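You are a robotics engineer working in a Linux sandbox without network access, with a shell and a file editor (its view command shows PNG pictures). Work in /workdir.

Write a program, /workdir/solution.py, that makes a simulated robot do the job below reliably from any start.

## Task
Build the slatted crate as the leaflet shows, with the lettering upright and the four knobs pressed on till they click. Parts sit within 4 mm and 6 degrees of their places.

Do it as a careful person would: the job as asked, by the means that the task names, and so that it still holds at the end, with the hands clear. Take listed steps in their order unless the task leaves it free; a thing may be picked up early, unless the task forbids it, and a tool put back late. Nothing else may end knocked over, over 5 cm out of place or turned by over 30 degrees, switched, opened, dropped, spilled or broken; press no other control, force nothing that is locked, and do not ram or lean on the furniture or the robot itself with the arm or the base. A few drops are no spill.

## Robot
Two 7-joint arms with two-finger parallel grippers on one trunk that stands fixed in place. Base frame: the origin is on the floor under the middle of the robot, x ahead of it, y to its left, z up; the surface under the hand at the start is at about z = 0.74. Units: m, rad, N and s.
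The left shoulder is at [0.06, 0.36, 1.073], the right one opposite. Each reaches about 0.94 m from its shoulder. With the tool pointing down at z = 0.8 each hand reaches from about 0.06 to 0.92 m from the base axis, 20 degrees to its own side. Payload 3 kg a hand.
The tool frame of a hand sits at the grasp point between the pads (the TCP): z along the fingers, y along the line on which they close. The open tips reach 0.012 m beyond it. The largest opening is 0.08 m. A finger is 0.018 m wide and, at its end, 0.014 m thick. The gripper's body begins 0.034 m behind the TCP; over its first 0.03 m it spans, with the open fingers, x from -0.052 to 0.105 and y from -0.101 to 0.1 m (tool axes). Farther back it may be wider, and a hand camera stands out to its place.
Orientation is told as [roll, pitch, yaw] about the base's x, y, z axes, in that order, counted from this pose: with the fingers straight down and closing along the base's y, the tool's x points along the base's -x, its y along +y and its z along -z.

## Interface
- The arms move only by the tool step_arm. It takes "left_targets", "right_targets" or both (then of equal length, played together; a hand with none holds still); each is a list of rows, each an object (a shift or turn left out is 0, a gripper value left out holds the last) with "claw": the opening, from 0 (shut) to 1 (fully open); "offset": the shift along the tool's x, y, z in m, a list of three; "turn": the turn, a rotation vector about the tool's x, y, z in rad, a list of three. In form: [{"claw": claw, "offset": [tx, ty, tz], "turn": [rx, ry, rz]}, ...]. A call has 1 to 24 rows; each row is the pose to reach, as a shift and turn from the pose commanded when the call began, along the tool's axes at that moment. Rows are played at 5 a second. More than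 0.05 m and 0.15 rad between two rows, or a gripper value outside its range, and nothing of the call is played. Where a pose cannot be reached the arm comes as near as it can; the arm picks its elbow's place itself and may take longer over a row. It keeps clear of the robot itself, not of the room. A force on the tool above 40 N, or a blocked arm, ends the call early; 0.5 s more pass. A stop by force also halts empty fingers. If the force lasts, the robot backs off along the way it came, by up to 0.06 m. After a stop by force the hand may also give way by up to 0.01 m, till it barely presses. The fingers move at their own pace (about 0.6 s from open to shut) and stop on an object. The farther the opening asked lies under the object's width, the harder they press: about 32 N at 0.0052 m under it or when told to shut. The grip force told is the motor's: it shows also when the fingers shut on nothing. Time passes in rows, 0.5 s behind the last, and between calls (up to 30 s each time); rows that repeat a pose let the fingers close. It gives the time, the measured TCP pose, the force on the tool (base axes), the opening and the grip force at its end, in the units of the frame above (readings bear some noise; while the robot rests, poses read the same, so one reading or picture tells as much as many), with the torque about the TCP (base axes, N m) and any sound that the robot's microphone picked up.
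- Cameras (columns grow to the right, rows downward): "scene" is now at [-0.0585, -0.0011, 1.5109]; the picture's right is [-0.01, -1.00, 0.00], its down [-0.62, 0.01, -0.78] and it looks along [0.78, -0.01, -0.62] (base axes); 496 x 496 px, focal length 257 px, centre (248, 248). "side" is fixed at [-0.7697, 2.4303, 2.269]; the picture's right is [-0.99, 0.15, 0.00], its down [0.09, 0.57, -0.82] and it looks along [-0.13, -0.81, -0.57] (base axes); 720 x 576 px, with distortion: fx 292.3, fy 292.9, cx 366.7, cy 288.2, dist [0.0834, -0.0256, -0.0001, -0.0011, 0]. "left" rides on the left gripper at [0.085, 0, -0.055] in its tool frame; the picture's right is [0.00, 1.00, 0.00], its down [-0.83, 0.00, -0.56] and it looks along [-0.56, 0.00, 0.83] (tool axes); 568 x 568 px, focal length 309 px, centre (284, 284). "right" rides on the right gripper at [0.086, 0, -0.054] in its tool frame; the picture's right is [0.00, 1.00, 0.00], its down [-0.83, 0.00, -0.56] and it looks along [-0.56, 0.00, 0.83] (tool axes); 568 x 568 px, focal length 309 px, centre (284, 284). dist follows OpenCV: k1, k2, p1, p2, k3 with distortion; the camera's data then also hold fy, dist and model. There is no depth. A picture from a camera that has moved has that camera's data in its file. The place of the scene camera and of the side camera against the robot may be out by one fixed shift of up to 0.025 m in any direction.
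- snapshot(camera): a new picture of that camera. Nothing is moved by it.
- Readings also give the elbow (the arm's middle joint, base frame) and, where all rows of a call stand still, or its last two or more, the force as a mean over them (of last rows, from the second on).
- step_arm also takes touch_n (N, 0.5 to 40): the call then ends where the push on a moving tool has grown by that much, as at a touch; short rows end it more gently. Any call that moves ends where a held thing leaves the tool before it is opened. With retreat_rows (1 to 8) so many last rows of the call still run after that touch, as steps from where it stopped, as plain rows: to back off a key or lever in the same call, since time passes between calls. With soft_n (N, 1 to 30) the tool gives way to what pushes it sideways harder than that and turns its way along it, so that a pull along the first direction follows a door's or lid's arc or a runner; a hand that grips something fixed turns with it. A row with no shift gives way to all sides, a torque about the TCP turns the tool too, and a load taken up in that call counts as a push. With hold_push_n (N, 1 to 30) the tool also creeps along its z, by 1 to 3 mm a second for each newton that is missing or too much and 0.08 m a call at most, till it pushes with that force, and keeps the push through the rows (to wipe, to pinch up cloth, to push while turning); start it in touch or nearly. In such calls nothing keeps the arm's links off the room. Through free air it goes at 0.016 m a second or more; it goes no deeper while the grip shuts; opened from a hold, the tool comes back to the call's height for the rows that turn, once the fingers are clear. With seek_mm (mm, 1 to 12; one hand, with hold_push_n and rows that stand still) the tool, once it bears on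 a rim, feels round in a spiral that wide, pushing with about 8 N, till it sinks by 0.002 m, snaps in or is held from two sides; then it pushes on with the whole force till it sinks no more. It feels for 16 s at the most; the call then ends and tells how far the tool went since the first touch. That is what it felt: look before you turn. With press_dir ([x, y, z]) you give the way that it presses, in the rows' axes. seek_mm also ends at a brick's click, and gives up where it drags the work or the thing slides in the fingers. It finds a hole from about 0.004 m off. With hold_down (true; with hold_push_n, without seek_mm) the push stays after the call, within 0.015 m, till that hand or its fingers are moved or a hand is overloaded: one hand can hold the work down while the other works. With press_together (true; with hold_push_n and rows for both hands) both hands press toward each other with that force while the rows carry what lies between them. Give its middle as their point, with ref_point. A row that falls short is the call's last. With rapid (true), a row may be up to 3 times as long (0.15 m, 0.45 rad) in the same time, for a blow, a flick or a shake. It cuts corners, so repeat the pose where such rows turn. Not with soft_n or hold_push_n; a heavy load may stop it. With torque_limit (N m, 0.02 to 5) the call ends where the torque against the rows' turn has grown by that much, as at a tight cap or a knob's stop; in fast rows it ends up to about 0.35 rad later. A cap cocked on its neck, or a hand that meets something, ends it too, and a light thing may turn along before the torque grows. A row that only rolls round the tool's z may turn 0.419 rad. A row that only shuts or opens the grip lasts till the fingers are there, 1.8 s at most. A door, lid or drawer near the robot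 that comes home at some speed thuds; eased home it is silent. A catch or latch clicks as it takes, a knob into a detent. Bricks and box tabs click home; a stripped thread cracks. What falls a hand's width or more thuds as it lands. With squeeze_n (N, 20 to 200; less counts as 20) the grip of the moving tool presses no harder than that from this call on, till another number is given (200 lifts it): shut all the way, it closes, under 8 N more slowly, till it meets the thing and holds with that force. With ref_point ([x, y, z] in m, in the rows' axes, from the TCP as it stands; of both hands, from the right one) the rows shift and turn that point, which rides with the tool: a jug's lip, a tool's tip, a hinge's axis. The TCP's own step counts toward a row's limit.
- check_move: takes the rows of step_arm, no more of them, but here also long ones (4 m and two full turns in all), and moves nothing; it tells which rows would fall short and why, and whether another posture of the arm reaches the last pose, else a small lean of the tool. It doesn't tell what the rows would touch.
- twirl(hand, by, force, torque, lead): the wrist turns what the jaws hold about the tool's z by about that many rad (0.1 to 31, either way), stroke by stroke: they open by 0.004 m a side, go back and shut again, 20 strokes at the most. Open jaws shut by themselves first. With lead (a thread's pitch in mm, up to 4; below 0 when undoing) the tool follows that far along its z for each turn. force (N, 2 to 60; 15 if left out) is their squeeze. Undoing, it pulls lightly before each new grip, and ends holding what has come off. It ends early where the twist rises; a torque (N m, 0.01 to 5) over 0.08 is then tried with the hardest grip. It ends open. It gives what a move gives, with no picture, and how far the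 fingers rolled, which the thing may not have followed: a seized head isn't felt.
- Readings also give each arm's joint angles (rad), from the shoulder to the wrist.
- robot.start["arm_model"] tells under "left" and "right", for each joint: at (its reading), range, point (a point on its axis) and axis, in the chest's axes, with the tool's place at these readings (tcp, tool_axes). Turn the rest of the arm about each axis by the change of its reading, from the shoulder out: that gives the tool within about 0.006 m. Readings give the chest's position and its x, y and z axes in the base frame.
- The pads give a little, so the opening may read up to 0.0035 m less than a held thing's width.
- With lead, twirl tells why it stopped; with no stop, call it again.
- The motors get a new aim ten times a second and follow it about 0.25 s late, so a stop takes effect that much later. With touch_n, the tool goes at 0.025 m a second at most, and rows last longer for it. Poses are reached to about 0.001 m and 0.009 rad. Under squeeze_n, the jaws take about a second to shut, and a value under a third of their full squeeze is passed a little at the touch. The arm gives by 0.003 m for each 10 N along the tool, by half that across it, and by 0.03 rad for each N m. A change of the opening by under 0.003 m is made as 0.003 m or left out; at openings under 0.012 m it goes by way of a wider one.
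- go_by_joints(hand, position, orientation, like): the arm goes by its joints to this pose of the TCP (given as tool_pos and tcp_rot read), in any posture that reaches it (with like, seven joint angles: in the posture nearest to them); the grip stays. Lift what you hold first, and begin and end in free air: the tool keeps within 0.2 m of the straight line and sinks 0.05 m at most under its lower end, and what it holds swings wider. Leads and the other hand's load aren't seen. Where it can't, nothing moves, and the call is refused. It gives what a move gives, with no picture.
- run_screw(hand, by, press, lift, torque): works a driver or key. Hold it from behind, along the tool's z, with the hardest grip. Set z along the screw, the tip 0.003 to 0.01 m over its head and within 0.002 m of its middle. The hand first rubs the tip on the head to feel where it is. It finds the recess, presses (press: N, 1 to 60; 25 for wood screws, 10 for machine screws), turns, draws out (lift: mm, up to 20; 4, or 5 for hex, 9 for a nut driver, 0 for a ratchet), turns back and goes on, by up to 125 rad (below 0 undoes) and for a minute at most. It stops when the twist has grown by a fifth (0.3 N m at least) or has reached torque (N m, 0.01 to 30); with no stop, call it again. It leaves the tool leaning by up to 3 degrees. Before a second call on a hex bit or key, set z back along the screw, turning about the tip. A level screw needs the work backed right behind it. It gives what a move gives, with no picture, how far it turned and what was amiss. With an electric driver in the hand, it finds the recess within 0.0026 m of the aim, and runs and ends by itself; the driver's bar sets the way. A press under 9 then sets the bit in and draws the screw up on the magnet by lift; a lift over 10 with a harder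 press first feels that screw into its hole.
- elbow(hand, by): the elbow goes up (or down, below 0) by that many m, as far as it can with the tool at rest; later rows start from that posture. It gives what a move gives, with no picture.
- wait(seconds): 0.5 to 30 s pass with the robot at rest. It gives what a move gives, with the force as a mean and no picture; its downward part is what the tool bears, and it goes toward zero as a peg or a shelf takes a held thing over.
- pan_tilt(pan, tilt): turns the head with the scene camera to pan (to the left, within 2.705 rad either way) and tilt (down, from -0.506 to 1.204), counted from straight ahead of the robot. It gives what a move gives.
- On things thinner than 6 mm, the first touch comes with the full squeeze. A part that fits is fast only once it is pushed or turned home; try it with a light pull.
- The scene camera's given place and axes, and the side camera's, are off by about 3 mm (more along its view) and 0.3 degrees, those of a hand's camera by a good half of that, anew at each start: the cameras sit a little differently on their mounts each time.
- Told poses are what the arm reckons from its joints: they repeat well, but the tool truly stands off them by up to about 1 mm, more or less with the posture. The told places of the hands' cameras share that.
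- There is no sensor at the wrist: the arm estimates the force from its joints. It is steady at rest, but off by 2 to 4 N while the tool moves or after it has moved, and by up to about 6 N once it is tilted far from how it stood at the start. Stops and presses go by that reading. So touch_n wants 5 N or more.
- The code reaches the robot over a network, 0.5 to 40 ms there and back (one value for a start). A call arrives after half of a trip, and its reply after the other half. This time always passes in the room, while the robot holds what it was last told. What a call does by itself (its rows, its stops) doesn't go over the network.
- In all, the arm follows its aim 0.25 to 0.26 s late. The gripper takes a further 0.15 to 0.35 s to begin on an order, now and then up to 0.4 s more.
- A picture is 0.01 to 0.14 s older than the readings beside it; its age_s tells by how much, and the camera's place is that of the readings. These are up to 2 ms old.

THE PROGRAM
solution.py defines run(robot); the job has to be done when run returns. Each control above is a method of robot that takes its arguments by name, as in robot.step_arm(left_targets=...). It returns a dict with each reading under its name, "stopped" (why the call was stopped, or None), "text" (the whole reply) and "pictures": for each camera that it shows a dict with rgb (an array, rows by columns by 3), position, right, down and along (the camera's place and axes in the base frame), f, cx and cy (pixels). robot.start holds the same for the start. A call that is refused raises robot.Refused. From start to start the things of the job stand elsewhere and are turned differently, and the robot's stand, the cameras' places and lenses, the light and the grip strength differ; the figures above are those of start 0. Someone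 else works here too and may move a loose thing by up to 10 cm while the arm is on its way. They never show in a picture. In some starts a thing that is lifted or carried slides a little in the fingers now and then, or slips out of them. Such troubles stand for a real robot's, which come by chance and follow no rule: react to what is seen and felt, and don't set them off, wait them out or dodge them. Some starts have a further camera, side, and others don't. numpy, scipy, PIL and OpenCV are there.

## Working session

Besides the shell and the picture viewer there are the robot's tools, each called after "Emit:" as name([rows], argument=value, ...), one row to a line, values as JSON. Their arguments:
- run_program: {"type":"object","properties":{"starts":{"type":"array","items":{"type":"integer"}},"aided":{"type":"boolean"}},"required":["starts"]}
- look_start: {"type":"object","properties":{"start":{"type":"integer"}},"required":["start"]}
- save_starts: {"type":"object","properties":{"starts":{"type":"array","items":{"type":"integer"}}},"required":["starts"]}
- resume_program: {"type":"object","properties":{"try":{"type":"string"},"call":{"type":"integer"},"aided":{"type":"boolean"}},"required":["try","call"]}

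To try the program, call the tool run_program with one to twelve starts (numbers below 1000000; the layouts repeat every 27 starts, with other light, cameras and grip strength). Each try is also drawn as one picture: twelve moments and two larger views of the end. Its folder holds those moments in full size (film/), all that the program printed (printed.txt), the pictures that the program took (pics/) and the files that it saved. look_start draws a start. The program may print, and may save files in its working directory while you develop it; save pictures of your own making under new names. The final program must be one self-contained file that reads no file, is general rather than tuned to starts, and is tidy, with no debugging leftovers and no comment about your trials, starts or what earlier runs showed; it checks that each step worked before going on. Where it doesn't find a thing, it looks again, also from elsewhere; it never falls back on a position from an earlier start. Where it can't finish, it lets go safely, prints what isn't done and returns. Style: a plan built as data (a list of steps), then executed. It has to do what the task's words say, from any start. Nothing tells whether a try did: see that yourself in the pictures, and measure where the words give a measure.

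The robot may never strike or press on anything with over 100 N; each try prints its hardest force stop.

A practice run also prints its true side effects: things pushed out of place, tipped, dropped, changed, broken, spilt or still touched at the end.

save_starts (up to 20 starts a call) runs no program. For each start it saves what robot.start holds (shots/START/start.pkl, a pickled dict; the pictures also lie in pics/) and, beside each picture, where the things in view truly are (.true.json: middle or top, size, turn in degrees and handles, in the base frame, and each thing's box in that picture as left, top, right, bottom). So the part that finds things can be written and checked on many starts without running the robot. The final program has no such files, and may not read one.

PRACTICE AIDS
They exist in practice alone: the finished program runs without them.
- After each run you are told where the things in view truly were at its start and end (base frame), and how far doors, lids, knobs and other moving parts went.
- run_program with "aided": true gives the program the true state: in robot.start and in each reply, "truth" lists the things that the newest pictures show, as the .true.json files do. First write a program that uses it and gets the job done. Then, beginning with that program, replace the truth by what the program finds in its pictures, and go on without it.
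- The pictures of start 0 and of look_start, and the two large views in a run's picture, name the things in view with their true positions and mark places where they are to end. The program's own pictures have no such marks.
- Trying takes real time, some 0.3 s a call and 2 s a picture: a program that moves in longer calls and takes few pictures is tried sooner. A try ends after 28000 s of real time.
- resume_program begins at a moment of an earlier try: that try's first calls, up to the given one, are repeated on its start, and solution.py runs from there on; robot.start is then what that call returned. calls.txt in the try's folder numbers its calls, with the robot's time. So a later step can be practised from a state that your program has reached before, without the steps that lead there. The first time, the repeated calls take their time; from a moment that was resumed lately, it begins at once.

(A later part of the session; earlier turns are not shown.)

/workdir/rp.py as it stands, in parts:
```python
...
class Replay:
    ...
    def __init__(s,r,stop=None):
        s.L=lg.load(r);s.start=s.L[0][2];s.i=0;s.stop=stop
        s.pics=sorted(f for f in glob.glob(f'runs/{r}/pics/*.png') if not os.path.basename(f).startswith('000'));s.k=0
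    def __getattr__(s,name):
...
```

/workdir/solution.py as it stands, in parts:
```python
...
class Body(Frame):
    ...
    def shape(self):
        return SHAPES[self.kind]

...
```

View /workdir/tmp/ends.png

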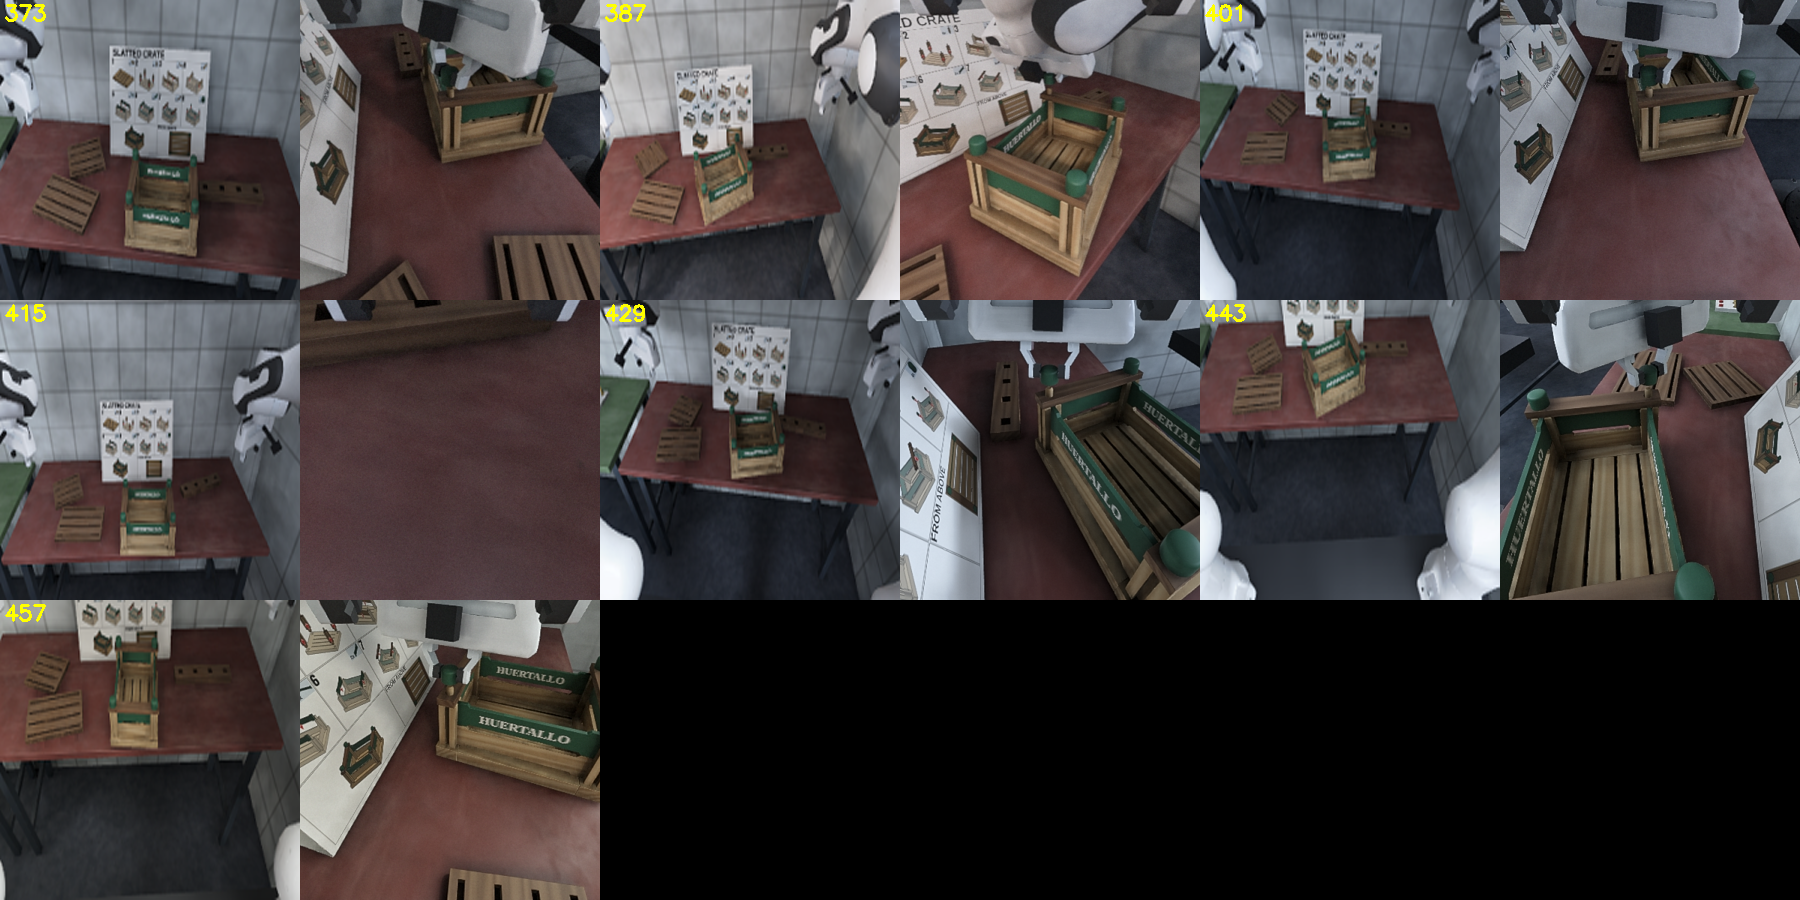

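View /workdir/runs/033_start415/film.png

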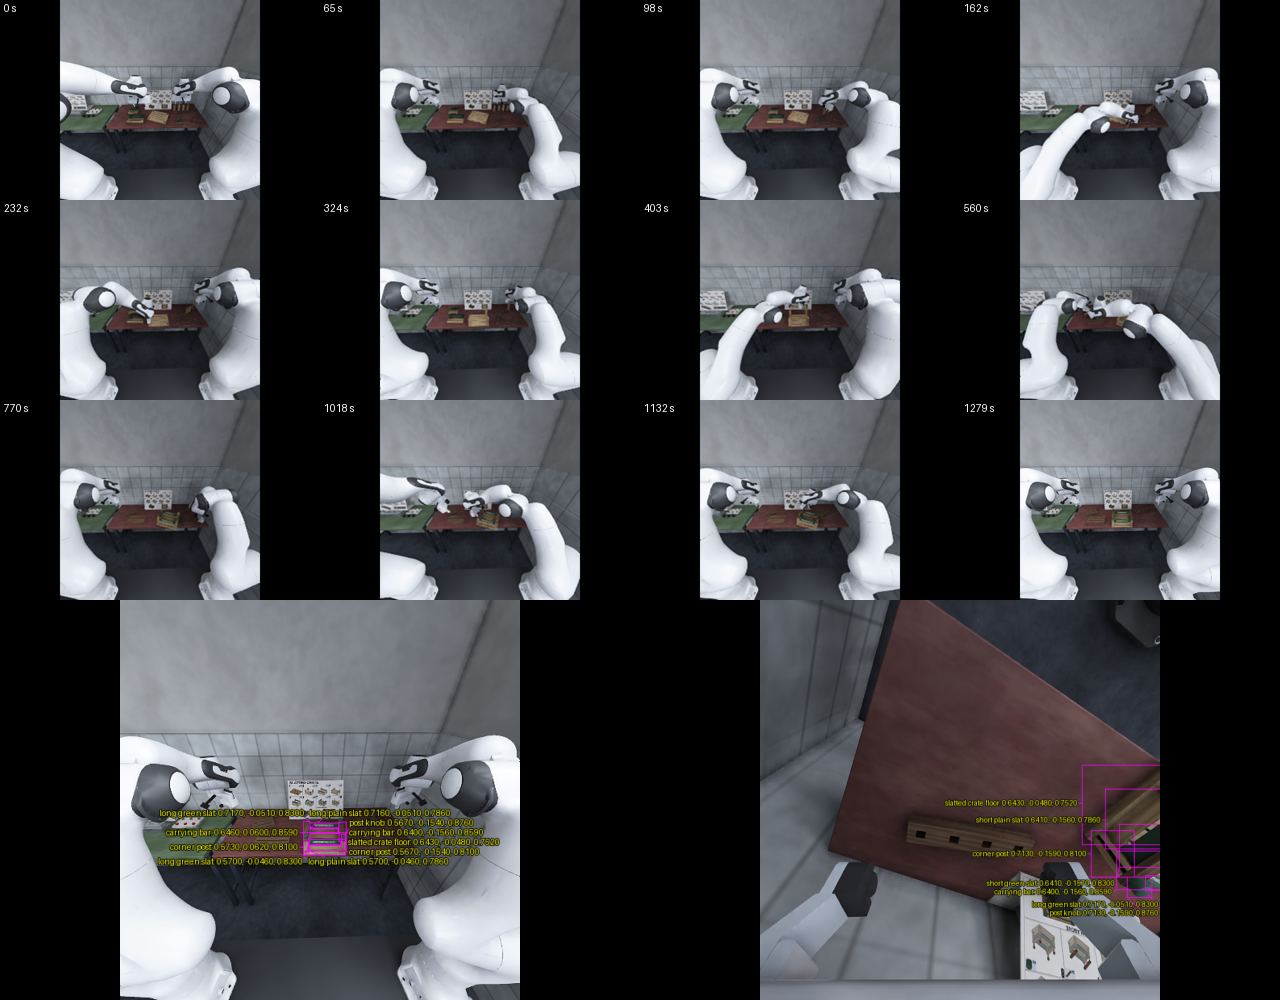

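```bash
cd /workdir && tail -5 runs/033_start415/calls.txt | cut -c1-300; for d in runs/032_* runs/033_*; do echo $d $(grep -ci -E "click|snap" $d/calls.txt) $(grep -ci thud $d/calls.txt) $(ls $d/pics | wc -l); done; ls runs/033_start415/pics | sort -n | tail -60 | tr '\n' ' '
```

```text
538 1271.7 s step_arm
539 1273.0 s step_arm
540 1275.5 s step_arm
541 1275.6 s snapshot
542 1278.7 s step_arm
runs/032_start303 124 0 256
runs/032_start317 127 0 262
runs/032_start331 103 0 214
runs/032_start345 95 0 198
runs/032_start359 105 0 218
runs/033_start373 105 0 218
runs/033_start387 117 0 242
runs/033_start401 103 0 214
runs/033_start415 140 0 288
runs/033_start429 107 0 222
runs/033_start443 107 0 222
runs/033_start457 101 0 210
456_right.json 456_right.png 458_right.json 458_right.png 466_left.json 466_left.png 467_right.json 467_right.png 472_right.json 472_right.png 473_left.json 473_left.png 476_right.json 476_right.png 485_left.json 485_left.png 486_right.json 486_right.png 495_right.json 495_right.png 502_left.json 502_left.png 503_right.json 503_right.png 512_right.json 512_right.png 520_right.json 520_right.png 523_right.json 523_right.png 530_left.json 530_left.png 531_right.json 531_right.png 543_right.json 543_right.png 545_right.json 545_right.png 547_right.json 547_right.png 549_right.json 549_right.png 551_right.json 551_right.png 553_right.json 553_right.png 563_right.json 563_right.png 565_left.json 565_left.png 568_right.json 568_right.png 575_left.json 575_left.png 576_right.json 576_right.png 585_right.json 585_right.png 594_right.json 594_right.png 
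```

```bash
cd /workdir && grep -n -i -E "click|snap[^s]|sound" solution.py | head -20; python - <<'E'
import cv2,glob,numpy as np
d='runs/033_start415'
F=sorted(glob.glob(d+'/film/*.png'));print(F)
def z(f):
    a=cv2.imread(f);h,w=a.shape[:2];return cv2.resize(a[int(.42*h):int(.67*h),int(.33*w):int(.69*w)],(852,592),interpolation=cv2.INTER_CUBIC)
top=np.hstack([z(F[0]),z(F[-1])])
bot=np.hstack([cv2.imread(d+'/pics/'+n)[::-1,::-1] for n in ('575_left.png','530_left.png','502_left.png')])
cv2.imwrite('tmp/a.png',np.vstack([top,bot]))
E
```

```text
2091:                if 'snap' in arm.heard or 'click' in arm.heard:
['runs/033_start415/film/00_0s.png', 'runs/033_start415/film/01_65s.png', 'runs/033_start415/film/02_98s.png', 'runs/033_start415/film/03_162s.png', 'runs/033_start415/film/04_232s.png', 'runs/033_start415/film/05_324s.png', 'runs/033_start415/film/06_403s.png', 'runs/033_start415/film/07_560s.png', 'runs/033_start415/film/08_770s.png', 'runs/033_start415/film/09_1018s.png', 'runs/033_start415/film/10_1132s.png', 'runs/033_start415/film/11_1279s.png']
```

View /workdir/tmp/a.png

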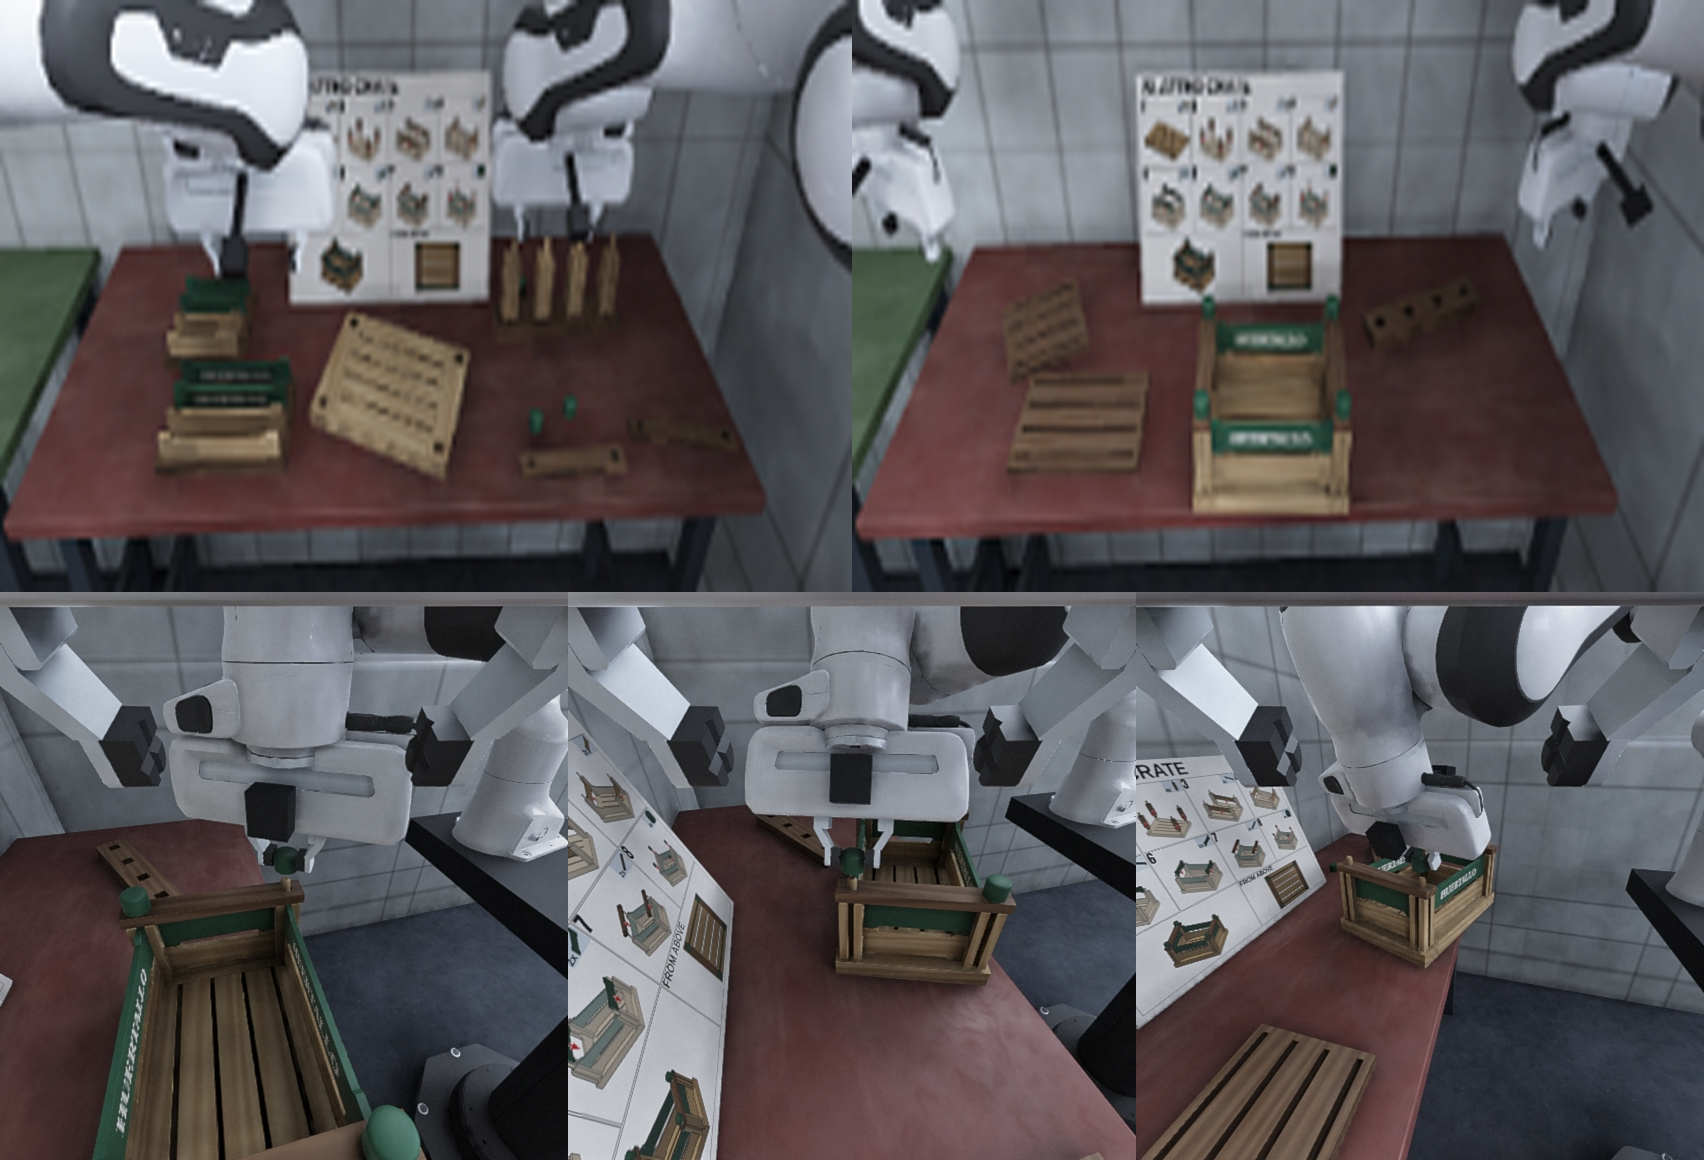

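```bash
cd /workdir && sed -n 2060,2125p solution.py; grep -n "Shover(" solution.py; grep -n "core" solution.py | head -20
```

```text
            seated = holder.pose @ place @ shift(*nudge) @ arm.hold
            over = self.above(arm, seated, arm.opening)
            try:
                home = self.lower(arm, over, seated)
            except OutOfReach:
                self.park(arm.other)
                home = self.lower(arm, over, seated)
            if home:
                break
            arm.move(over, step=0.01)
        else:
            arm.grasp = arm.grasp._replace(cost=np.inf)
            raise Trouble(f'the {part.kind} does not go into its place as it is held')
        self.let_go(arm)
        part.parent, part.pose = holder, raised(place, -sinks)
        self.withdraw(arm)
        if holder.kind == 'floor' and part.kind != 'knob':
            self.check_seat(part, [arm.look(), arm.other.look()])

    @staticmethod
    def lower(arm, over, seated):
        """Goes down by touch, and presses a knob on till it snaps. Tells whether the load is home."""
        def height():
            return arm.tool.pose[2, 3] - seated[2, 3]

        arm.move(raised(over, -6 * MM), step=0.01)
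        arm.heard = ''
        arm.move(raised(seated, -2 * MM), step=0.004, touch_n=TOUCH)
        if arm.load.kind == 'knob' and height() < 6 * MM:
            for force in (19, 31):
                arm.move(raised(seated, -26 * MM), step=0.0015, touch_n=force)
                if 'snap' in arm.heard or 'click' in arm.heard:
                    return True
        return height() < (0.5 if arm.load.kind == 'knob' else 4) * MM

    def check_seat(self, part, views):
        place = part.pose
        free = {part: slack(2, 2), **{view.tool: BETWEEN_ARMS for view in views}}
        fit(views, self.scene.group(part.parent), free, self.scene.bodies)
        likeness = self.scene.likeness(views, [part])
        off = apply(part.pose, part.shape.corners) - apply(place, part.shape.corners)
        part.pose = place
        if likeness < 0.35 or max(off[:, 2].max(), norm(off[:, :2]).max()) > 3.5 * MM:
            self.lose(part)
            raise Trouble(f'the {part.kind} is not seen in its place')

    def set_down(self, arm, pose):
        part = arm.load
        self.travel(arm, self.above(arm, pose @ arm.hold, arm.opening))
        self.measure_load(arm, [arm.look()])
        arm.move(raised(self.above(arm, pose @ arm.hold, arm.opening), -6 * MM), step=0.01)
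        arm.move(raised(pose @ arm.hold, -0.5 * MM), step=0.004, touch_n=TOUCH)
        self.let_go(arm)
        part.pose = part.levelled(pose)
        self.withdraw(arm)

    def hand_over(self, giver, pose, grasp):
        taker, part = giver.other, giver.load
        self.travel(giver, pose @ giver.hold)
        self.fly(taker, pose @ grasp.pose @ shift(z=-0.12), grasp.opening)
        taker.move(pose @ grasp.pose @ shift(z=-0.06))
        views = [taker.look(), giver.look()]
        self.measure_load(giver, views)
        goal = part.world @ grasp.pose
        taker.move(goal @ shift(z=-0.05))
        try:
2046:        shover = Shover(arms or by_nearness(self.arms, part)[:1], part, self.scene.table, relief, stick)
2269:            way = Shover(self.arms, thing, scene.table, self.relief(thing)).first_stroke(rating, patience=10)
2351:                way = Shover(self.arms, rack, self.scene.table, self.relief(rack)).first_stroke(rating)
145:        self.core = np.vstack([self.box_skin(low + 1.5 * MM, high - 1.5 * MM, 2 * spacing * MM)
327:    points = spread(poses, shape.core[np.linspace(0, len(shape.core) - 1, 40).astype(int)])
559:    points = apply(body.world, shape.core)
630:            score = 0
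636:                score = score + cv2.filter2D(self.layer(colour, height), -1, kernel, borderType=cv2.BORDER_CONSTANT)
637:            best_turn[score > best] = angle
638:            best = np.maximum(best, score)
728:        points = spread(poses, self.shape.core[np.linspace(0, len(self.shape.core) - 1, count).astype(int)])
731:    def score(self, poses, count=140, blur=1.5):
753:        poses[:, 2, 3] -= np.quantile(relief.gaps(spread(poses, chance.choice(shape.core, 12))), 0.1, 1)
759:            scores = self.score(poses, points, blur) * ~clashes(self.shape, poses, self.known)
760:            order = np.argsort(-scores)
763:            poses, scores = poses[order], scores[order]
766:                gains = self.score(trials, points, blur)
767:                poses[gains > scores], scores = trials[gains > scores], np.maximum(gains, scores)
768:        return poses[np.argsort(-scores)[:6]]
971:            score, root.pose = overview.find(as_delivered('leaflet edge'), np.arange(-30, 31, 2) * DEG, 1,
974:            return score > 0.2
1470:    scores = []
1479:            scores.append((unseen + edge_on + 1.5 * distance + abs(bearing - 60) / 300 + tilt / 200, pose))
```

```bash
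cd /workdir && sed -n 2125,2449p solution.py
```

```text
        try:
            self.close_on(taker, part, grasp, goal)
        except Trouble:
            taker.move(goal @ shift(z=-0.08))
            raise
        taker.carry(part, grasp)
        giver.load = None
        giver.set_fingers(giver.grasp.width + 18 * MM)
        giver.move(giver.aim @ shift(z=-0.09), step=0.012)

    # ---- choosing what to do: each of these gives an action for a part that is held so, or None

    def berths(self, kind, holder):
        sinks = SLIDES_HOME.get(kind, 0) * (holder.kind == 'floor')
        return [raised(place, sinks) @ spin for place in self.scene.vacant(holder, kind) for spin in spins(kind)]

    def can_fit(self, part, pose):
        """The way, if any, in which the part could go from that pose straight into the crate when its turn comes."""
        earlier = ['floor', *itertools.takewhile(lambda kind: kind != part.kind, PLACES)]
        built = [body for body in finished_crate(self.spot) if body.kind in earlier]
        relief = self.scene.relief([part, *(body for body in self.scene.bodies if body.kind in earlier)], built)
        goals = [self.spot @ place for place in self.berths(part.kind, self.scene.floor)]
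        return best_way(self.arms, Body(part.kind, pose), goals, relief)

    def into(self, holder, arm, part, grasp, hold, relief):
        places = self.berths(part.kind, holder)
        best = handiest(arm, hold, grasp.opening, [holder.pose @ place for place in places], relief)
        return None if best is None else partial(self.insert, arm, holder, places[best])

    def into_crate(self, arm, part, grasp, hold, relief):
        firm = grasp.cost <= FIRM and hold[2, 2] < -np.cos(42 * DEG)
        return self.into(self.scene.floor, arm, part, grasp, hold, relief) if firm else None

    def into_rack(self, arm, part, grasp, hold, relief):
        racks = self.scene.racks_for(part.kind)
        return self.into(racks[0], arm, part, grasp, hold, relief) if racks and grasp.cost < np.inf else None

    def free_spots(self, attitude, arm, part, grasp, hold, relief):
        reserved = finished_crate(self.spot) + [Body('floor', pose) for pose in sweep(self.scene.floor.pose, self.spot)]
        poses = resting_poses(arm, part, hold, attitude, self.scene.table, self.scene.relief([part], reserved))
        roomy = (pose for pose in poses[:400] if cramp(arm, pose @ hold, grasp.opening, relief, 1) < np.inf)
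        return list(itertools.islice(roomy, 40))

    def onto_table(self, arm, part, grasp, hold, relief):
        if hold[2, 2] < -0.3:
            for pose in self.free_spots(UPRIGHT, arm, part, grasp, hold, relief):
                if cost_or_infinity(self.can_fit(part, part.levelled(pose))) < FIRM:
                    return partial(self.set_down, arm, pose)
        return None

    def onto_side(self, arm, *how):
        spots = self.free_spots(ON_SIDE, arm, *how)
        return partial(self.lay_aside, arm, spots) if spots else None

    def onto_head(self, arm, part, *how):
        spots = part.kind in LOOSE and self.free_spots(ON_HEAD, arm, part, *how)
        return partial(self.lay_aside, arm, spots) if spots else None

    def anywhere(self, arm, *how):
        spots = (spot for attitude in (UPRIGHT, ON_SIDE, ON_HEAD) for spot in self.free_spots(attitude, arm, *how))
        return next((partial(self.set_down, arm, spot) for spot in spots), None)

    def lay_aside(self, arm, spots):
        """Sets the load down at the first of the spots from which it can be got farther."""
        def promising(pose):
            part = Body(arm.load.kind, arm.load.levelled(pose))
            choices = [self.onto_side] if pose[2, 2] < -0.7 else [self.onto_table, self.to_other_hand]
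            return self.way_for(part, choices)

        self.set_down(arm, next(filter(promising, spots[::2]), spots[0]))

    def to_other_hand(self, giver, part, own, hold, relief):
        if part.kind == 'knob':
            return None
        bulk = cKDTree(apply(hold, np.vstack(hand_points(own.width + 18 * MM))))
        options = sorted((grasp for grasp in grasps(part.kind)[::2] if np.isinf(bulk.query(
            apply(grasp.pose, np.vstack(hand_points(grasp.opening))[::5]), distance_upper_bound=HAND_GAP)[0]).all()),
            key=lambda grasp: grasp.cost)
        for then, grasp in itertools.product((self.into_crate, self.into_rack, self.onto_table), options[:40]):
            pose = meeting_pose(giver, hold, grasp)
            if pose is not None and then(giver.other, part, grasp, grasp.held, relief):
                return partial(self.hand_over, giver, pose, grasp)
        return None

    def pass_on(self, arm, choices):
        """Does the first of the choices that is possible with the hand's load."""
        relief = self.relief()
        for choice in [*choices, self.anywhere]:
            action = choice(arm, arm.load, arm.grasp, arm.hold, relief)
            if action:
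                with suppress(NoWay):
                    return action()
        raise Trouble(f'there is no place for the {arm.load.kind}')

    def way_for(self, part, choices):
        """A way to pick a part up so that the first possible one of the choices can follow, or None."""
        relief = self.relief(part)
        ways = list(ways_to_lift(self.arms, part, relief))
        return next((way for choice, way in itertools.product(choices, ways)
                     if choice(way.arm, part, way.grasp, way.grasp.held, relief)), None)

    def pick_for(self, part, choices):
        """Picks a part up for one of the choices. Tells whether there was a way."""
        way = self.way_for(part, choices)
        if way:
            self.pick_up(way)
        return bool(way)

    def arrange_racks(self, parts):
        for rack in {part.parent for part in parts} & {*self.scene.racks}:
            self.slide(rack, rack_spot(self.scene, self.arms, rack, self.homes[rack]))

    def fetch(self, parts, detours):
        """Picks up one of these like parts, if possible so that it can go straight into the crate."""
        if not parts:
            return False
        scene, kind = self.scene, parts[0].kind
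        self.arrange_racks(parts)
        goals = [scene.floor.pose @ place for place in self.berths(kind, scene.floor)]
        ways = [way for way in (best_way(self.arms, part, goals, self.relief(part)) for part in parts
                                if part.world[2, 2] > np.cos(20 * DEG)) if way]
        if ways:
            racked = [way for way in ways if 'slat' in kind and way.part.parent]
            self.pick_up(max(racked, key=lambda way: norm(way.part.middle - way.arm.shoulder), default=cheapest(ways)))
            return True
        if (scene.floor.apart(scene.floor.pose, self.spot) > 20 * MM
                and any(part.world[2, 2] > 0.99 and self.can_fit(part, part.world) for part in parts)):
            self.pull_crate()
            return True
        return any(self.pick_for(part, detours) for part in parts)

    def work_free(self, parts):
        """Pushes one of these loose parts toward the open, or what hems it in away. Tells whether there was a way."""
        way = cheapest(self.shove_free(part) for part in parts)
        if way:
            self.shove(way)
        holders = [*self.scene.racks, self.scene.floor]
        return bool(way) or any(self.make_way(thing, part) for part in parts for thing in holders)

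    def make_way(self, thing, part):
        """Moves a rack or the crate away from a part that it hems in. Tells whether there was a way."""
        scene, group = self.scene, self.scene.group(thing)
        rating = room_giving(scene, self.arms, thing, part)
        if rating and len(group) == 1:
            way = Shover(self.arms, thing, scene.table, self.relief(thing)).first_stroke(rating, patience=10)
            if way:
                self.shove(way)
            return bool(way)
        if rating:
            goals = slides_on_table(thing, slides(thing.pose, 0.13, 0.01, 0, 1), scene.table)
            costs = 100 * effort(thing.pose, goals) + [rating(goal) for goal in goals]
            goal = best_slide(thing, goals, costs, self.relief(*group), 6 * MM,
                              lambda pose: cost_or_infinity(way_to_slide(scene, self.arms, thing, pose)))
            return self.slide(thing, goal)
        return False

    # ---- the steps

    def survey(self):
        views = self.look_around()
        self.scene = scene = Scene()
        scene.table = Overview(views).table()
        for kind in FIXTURES + LOOSE:
            if not scene.discover(views, kind) and kind in FIXTURES:
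                raise Trouble(f'the {kind} is not to be seen')
            if kind == 'floor':
                scene.calibrate(views)
        scene.calibrate(views)
        self.homes = {body: body.pose for body in scene.bodies}

    def make_room(self):
        """Chooses the crate's spot, and moves the parts that lie in its way or that it would hem in."""
        floor = self.scene.floor
        self.spot = work_spot(self.scene, self.arms)
        track = Relief([Body('floor', pose) for pose in sweep(floor.pose, self.spot)], None)

        def take_next():
            for part in self.scene.loose():
                in_track = track.gap(part.skin, 15 * MM) < -CLEAR
                way = self.can_fit(part, part.pose)
                hemmed = track.gap(part.skin, 0.12) < -CLEAR and (not way or way.cost > FIRM)
                if (in_track or hemmed) and self.pick_for(part, [self.onto_table] + [self.onto_side] * int(in_track)):
                    return True
            return False

        for _ in range(MOVES):
            if not (self.loaded or take_next()):
                return
            self.pass_on(self.loaded, [self.onto_table, self.onto_side])

    def pull_crate(self):
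        self.make_room()
        self.slide(self.scene.floor, self.spot)
        self.spot = self.scene.floor.pose

    def poke_out(self):
        """Parts that no hand can get at are pushed into the open with the last post."""
        scene, crate = self.scene, finished_crate(self.scene.floor.pose)

        def as_stick(part, arm, post, grasp, hold, _):
            stick = Stick(apply(inv(hold), post.shape.skin), grasp.width)
            way = grasp.cost < 0.7 and self.shove_free(part, [arm], stick, scene.relief([part, post], crate))
            return partial(self.shove, way) if way else None

        def spare_posts():
            return [post for post in scene.all('post') if post.parent is not scene.floor]

        def accessible(part):
            relief = scene.relief([part, *spare_posts()], crate)
            return (lifting_cost(self.arms, part, relief)(part.pose) < 9
                    or cost_or_infinity(self.can_fit(part, part.pose)) < FIRM or self.shove_free(part, relief=relief))

        self.arrange_racks(spare_posts())
        for part in scene.loose():
            poke = partial(as_stick, part)
            for _ in range(MOVES):
                if accessible(part) or not (self.loaded or any(self.pick_for(post, [poke]) for post in spare_posts())):
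                    break
                self.pass_on(self.loaded, [poke, self.into_rack, self.into_crate])

    def put_racks_back(self):
        for rack, _ in itertools.product(self.scene.racks, range(4)):
            def rating(pose, home=self.homes[rack]):
                return 12 * straying(pose, home) if straying(pose, home) < 0.85 else np.inf

            if straying(rack.pose, self.homes[rack]) > 0.93:
                way = Shover(self.arms, rack, self.scene.table, self.relief(rack)).first_stroke(rating)
                if not way:
                    raise Trouble(f'the {rack.kind} cannot be pushed back')
                self.shove(way)

    def fit_part(self, kind, number):
        """Works on till that many parts of the kind sit in the crate."""
        scene = self.scene
        detours = [self.into_rack, self.onto_table, self.to_other_hand, self.onto_side, self.onto_head]
        for _ in range(MOVES):
            spare = [part for part in scene.all(kind) if part.parent is not scene.floor]
            loose = [part for part in spare if not part.parent]
            racked = [part for part in spare if part.parent]
            beside_loose = [part for part in racked if any(norm(part.middle - other.middle) < 0.08 for other in loose)]
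            if len(scene.all(kind)) - len(spare) >= number:
                return
            if self.loaded:
                self.pass_on(self.loaded, [self.into_crate, *detours])
            elif not spare:
                if not self.search(Body(kind, None)):
                    raise Trouble(f'no {kind} is to be seen')
            elif not (self.fetch(loose, detours) or self.fetch(beside_loose, detours) or self.work_free(loose)
                      or self.fetch(racked, detours)):
                for part in loose:
                    self.lose(part)
                raise Trouble(f'no {kind} is within reach')
        raise Trouble(f'the {kind} is not in its place yet')

    def finish(self):
        for arm in self.arms:
            self.park(arm)

    def recover(self):
        """After a trouble: lifts the hands clear and looks for what has gone missing."""
        for arm in self.arms:
            if arm.load and arm.opening < 0.45 * arm.grasp.width:
                self.lose(arm.load)
                arm.load = None
                arm.set_fingers(arm.grasp.opening)
            self.withdraw(arm)
        while self.missing:
            self.search(self.missing[0])
            del self.missing[0]

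    def give_up(self):
        """Sets down what a hand holds and takes the hands away."""
        with suppress(MISHAPS):
            if self.loaded:
                self.pass_on(self.loaded, [self.into_rack])
        with suppress(MISHAPS):
            if self.loaded:
                self.loaded.move(at_height(self.loaded.aim, TABLE_Z), step=0.005, touch_n=TOUCH)
                self.let_go(self.loaded)
        for arm in self.arms:
            with suppress(MISHAPS):
                self.park(arm)


# ---------------------------------------------------------------- the plan

Step = namedtuple('Step', 'title action arguments', defaults=[()])
ATTEMPTS = 9


def make_plan():
    fitting = [Step(f'fit {kind} {number}', Builder.fit_part, (kind, number))
               for kind, places in PLACES.items() for number in range(1, len(places) + 1)]
    return [Step('find the parts', Builder.survey),
            Step('make room for the crate', Builder.make_room),
            fitting[0],
            Step('pull the crate within reach', Builder.pull_crate),
            *fitting[1:3],
            Step('push far parts into the open', Builder.poke_out),
            *fitting[3:],
            Step('put the racks back', Builder.put_racks_back),
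            Step('take the hands away', Builder.finish)]


def carry_out(builder, step):
    """Tells whether the step worked, at once or after recovering from troubles."""
    for attempt in range(ATTEMPTS):
        try:
            if attempt:
                builder.recover()
            step.action(builder, *step.arguments)
            return True
        except MISHAPS as mishap:
            print(f'{step.title}: {mishap}')
    return False


def run(robot):
    builder, plan = Builder(robot), make_plan()
    for index, step in enumerate(plan):
        if not carry_out(builder, step):
            builder.give_up()
            print('Not done:', ', '.join(step.title for step in plan[index:-1]))
            return
    print('The crate is built.')
```

```bash
cd /workdir && grep -l "Warning" runs/*/printed.txt; grep -n "class Relief" -A62 solution.py; sed -n 2028,2052p solution.py; sed -n 1740,1790p solution.py
```

```text
runs/033_start415/printed.txt
826:class Relief:
827-    """The height of whatever stands at each place; behind and beside the table stand walls."""
828-
829-    CELL = 1.5 * MM
830-    ORIGIN = np.array([0.36, -0.96])
831-    SIZE = (540, 1280)
832-
833-    def __init__(self, bodies, table):
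834-        self.heights = np.full(self.SIZE, 2.0 if table else TABLE_Z, np.float32)
835-        self.widened = {}
836-        if table:
837-            back, side = table.half + (0.005, 0.18)
838-            self.paint(apply(table.pose, oblong(-1, back, -side, side, 0)))
839-        self.walls, self.heights = self.heights, np.full(self.SIZE, TABLE_Z, np.float32)
840-        boxes = [apply(body.world, list(itertools.product(*box.T))) for body in bodies for box in body.shape.boxes]
841-        for corners in sorted(boxes, key=lambda corners: corners[:, 2].max()):
842-            self.paint(corners)
843-
844-    def cells(self, points):
845-        return np.round((points[..., :2] - self.ORIGIN) / self.CELL).astype(np.int32)
846-
847-    def paint(self, corners):
848-        outline = cv2.convexHull(self.cells(corners)[:, ::-1].copy())
849-        cv2.fillConvexPoly(self.heights, outline, float(corners[:, 2].max()))
850-
851-    def gap(self, points, margin):
852-        return self.gaps(points, margin).min(-1)
853-
854-    def gaps(self, points, margin=0):
855-        """The height of each point over anything that stands within margin of it."""
856-        size = 2 * round(margin / self.CELL) + 1
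857-        if size not in self.widened:
858-            disc = cv2.getStructuringElement(cv2.MORPH_ELLIPSE, (size, size))
859-            self.widened[size] = np.maximum(cv2.dilate(self.heights, disc), self.walls)
860-        cells = np.clip(self.cells(points), 0, np.array(self.SIZE) - 1)
861-        return points[..., 2] - self.widened[size][cells[..., 0], cells[..., 1]]
862-
863-
864-class Scene:
865-    def __init__(self):
866-        self.bodies, self.table = [], None
867-
868-    def all(self, kind):
869-        return [body for body in self.bodies if body.kind == kind]
870-
871-    @property
872-    def floor(self):
873-        return self.all('floor')[0]
874-
875-    @property
876-    def racks(self):
877-        return [body for body in self.bodies if body.kind in SLOTS]
878-
879-    def loose(self):
880-        return [body for body in self.bodies if body.parent is None and body.kind not in FIXTURES]
881-
882-    def racks_for(self, kind):
883-        return self.all(kind.split()[0] + ' rack')
884-
885-    def vacant(self, holder, kind):
886-        """The free places for parts of that kind in a rack or in the crate."""
887-        taken = [part.pose[:3, 3] for part in self.group(holder)[1:]]
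888-        places = SLOTS.get(holder.kind, PLACES[kind])
        touched = arm.move(raised(start, -PRESSED * way.on_top), step=0.002, touch_n=TOUCH)
        start = raised(arm.tool.pose, -1.5 * MM if way.on_top else MM * bool(touched))
        arm.move(shift(*stroke) @ start, step=0.004, touch_n=20)
        arm.move(shift(*-3 * MM * unit(stroke)) @ raised(arm.tool.pose, 5 * MM), step=0.003)
        thing.pose = between(before, way.goal, min(1, norm(stroke) / norm((way.goal - before)[:3, 3])))
        self.withdraw(arm)
        with suppress(OutOfReach):
            back = raised(arm.aim @ shift(z=-0.04), 0.025)
            self.fly(arm, peeping_pose(arm, back, WIDE, thing, self.scene, self.relief()), WIDE)
        views = [arm.look()]
        if not self.refind(thing, views, [before, *sweep(before, thing.pose)]):
            raise Trouble(f'the {thing.kind} did not go where it was pushed')
        if thing.kind not in FIXTURES and thing.middle[2] > thing.levelled(thing.pose)[2, 3] + 4 * MM:
            self.scene.remeasure_near(views, thing.middle, 0.14)

    def shove_free(self, part, arms=None, stick=None, relief=None):
        """The stroke, if any, that helps a part to where it can be picked up."""
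        relief = relief or self.relief(part)
        shover = Shover(arms or by_nearness(self.arms, part)[:1], part, self.scene.table, relief, stick)
        return shover.first_stroke(lifting_cost(self.arms, part, relief))

    # ---- what can be done with a part in the hand

    def insert(self, arm, holder, place):
        """Lowers the load into a place of the crate or of a rack; if it meets a rim, measures and tries anew."""
                    start = frame @ shift(*[-back * np.ptp(before[:, 0]), 0, ridge + 1.5 * MM] - tip) @ hand
                    yield (costs + abs(tilt) / 40 + 6 - 3 * back + 3 * lengths / slips, 0, True,
                           start, slips * (1.4 + 2 * back))

    def strokes(self, pose):
        """For each goal of a stroke from that pose, the ways to make it that are in reach, the cheapest first."""
        axis = pose[:3, np.argmax(self.thing.shape.high)]
        moves = (itertools.product(range(0, 360, 10), [0]) if self.thing.kind == 'knob'
                 else itertools.product(range(0, 360, 90), (0, 12, -12, 24, -24)))
        for heading, angle in np.array(list(moves)) * DEG:
            heading += angle + np.arctan2(axis[1], axis[0])
            goals = dict(self.goals(pose, heading, angle))
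            ways = {length: [] for length in goals}
            techniques = self.techniques(pose, heading, angle, np.array([*goals]), goals[min(goals)]) if goals else []
            for (costs, opening, on_top, start, travel), arm in itertools.product(techniques, self.arms):
                poses = np.tile(start, (len(goals) + 1, 1, 1))
                poses[1:, :3, 3] += np.outer(travel, turn(z=heading)[:3, 0])
                strain = arm.lifting_strain(poses)
                for (length, goal), cost, end in zip(goals.items(), costs + strain[0] + strain[1:], poses[1:]):
                    if cost < np.inf:
                        ways[length].append(Shove(cost, arm, self.thing, goal, start, end, opening, on_top))
            yield from (sorted(options, key=cost_or_infinity) for options in ways.values() if options)

    def has_room(self, way, spare=0.0):
        def free_at(distance):
            key = way.arm, way.opening, way.start.tobytes(), distance, spare
            if key not in self.room:
                pose = shift(*unit(stroke) * distance) @ raised(way.start, -PRESSED * way.on_top)
                self.room[key] = (cramp(way.arm, pose, way.opening, self.relief, -spare / SCATTER) < np.inf
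                                  and not (self.stick and self.relief.gap(apply(pose, self.stick.points), spare) < MM))
            return self.room[key]

        stroke = (way.end - way.start)[:3, 3]
        return all(map(free_at, [*np.arange(0, norm(stroke), 15 * MM), norm(stroke)]))

    def roomiest(self, options, is_first):
        """The cheapest way that has room; a later stroke of the stick costs more if scatter could spoil it."""
        for spare in [0] if is_first or not self.stick else [SCATTER, SCATTER / 2, 0]:
            way = next((way for way in options if self.has_room(way) and self.has_room(way, spare)), None)
            if way:
                return way._replace(cost=way.cost + 20 * (1 - spare / SCATTER) * bool(self.stick and not is_first))
        return None

    def first_stroke(self, rating, patience=120):
        """The first of the strokes that bring the thing most cheaply to a pose with a good rating, or None."""
        def cell(pose, size):
            return (*np.round(pose[:2, 3] / size), round(yaw_of(pose @ inv(self.thing.pose)) / (6 * DEG)))

        def go_on(pose, spent, first):
            left.add(cell(pose, 24 * MM))
            for options in self.strokes(pose):
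```

```bash
cd /workdir && python - <<'E'
import cv2,glob,numpy as np,os
d='runs/033_start415'
F=sorted(glob.glob(d+'/film/*.png'))
def z(f):
    a=cv2.imread(f);h,w=a.shape[:2];b=cv2.resize(a[int(.42*h):int(.67*h),int(.33*w):int(.69*w)],(568,394),interpolation=cv2.INTER_CUBIC);cv2.putText(b,os.path.basename(f),(4,20),0,.7,(0,255,255),2);return b
P=sorted(glob.glob(d+'/pics/*.png'),key=lambda f:int(os.path.basename(f).split('_')[0]))
print([os.path.basename(p) for p in P])
def p(n):
    a=cv2.imread(d+'/pics/'+n).copy();cv2.putText(a,n,(4,20),0,.7,(0,255,255),2);return a
cv2.imwrite('tmp/a.png',np.vstack([np.hstack([z(F[i]) for i in (5,6,7)]),np.hstack([z(F[i]) for i in (8,9,10)]),np.hstack([p(n) for n in ('543_right.png','549_right.png','553_right.png')])]))
E
```

```text
['000_scene.png', '000_left.png', '000_right.png', '000_side.png', '004_left.png', '006_left.png', '009_left.png', '011_left.png', '015_right.png', '018_right.png', '020_right.png', '023_right.png', '026_right.png', '037_right.png', '040_right.png', '054_right.png', '058_right.png', '060_right.png', '063_right.png', '065_right.png', '069_left.png', '080_right.png', '081_left.png', '092_left.png', '093_right.png', '099_right.png', '100_left.png', '104_left.png', '114_left.png', '116_right.png', '120_right.png', '128_left.png', '129_right.png', '134_right.png', '135_left.png', '140_right.png', '148_left.png', '149_right.png', '154_right.png', '155_left.png', '159_right.png', '167_right.png', '170_right.png', '177_left.png', '178_right.png', '184_right.png', '185_left.png', '188_left.png', '196_right.png', '197_left.png', '204_left.png', '205_right.png', '208_left.png', '216_right.png', '217_left.png', '223_left.png', '224_right.png', '228_left.png', '237_left.png', '240_left.png', '247_right.png', '248_left.png',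 '255_left.png', '256_right.png', '259_left.png', '268_right.png', '269_left.png', '276_right.png', '277_left.png', '286_right.png', '287_left.png', '296_left.png', '305_right.png', '306_left.png', '312_left.png', '313_right.png', '316_left.png', '324_right.png', '325_left.png', '330_left.png', '331_right.png', '334_left.png', '343_right.png', '344_left.png', '349_left.png', '350_right.png', '353_left.png', '361_right.png', '362_left.png', '367_left.png', '368_right.png', '371_left.png', '379_left.png', '382_left.png', '390_right.png', '391_left.png', '396_left.png', '397_right.png', '400_right.png', '413_right.png', '416_right.png', '418_right.png', '420_right.png', '422_right.png', '425_right.png', '432_left.png', '433_right.png', '438_right.png', '439_left.png', '442_right.png', '447_right.png', '450_right.png', '452_right.png', '454_right.png', '456_right.png', '458_right.png', '466_left.png', '467_right.png', '472_right.png', '473_left.png', '476_right.png', '485_left.png', '486_right.png', '495_right.png', '502_left.png', '503_right.png', '512_right.png', '520_right.png', '523_right.png', '530_left.png', '531_right.png', '543_right.png', '545_right.png', '547_right.png', '549_right.png', '551_right.png', '553_right.png', '563_right.png', '565_left.png', '568_right.png', '575_left.png', '576_right.png', '585_right.png', '594_right.png']
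```

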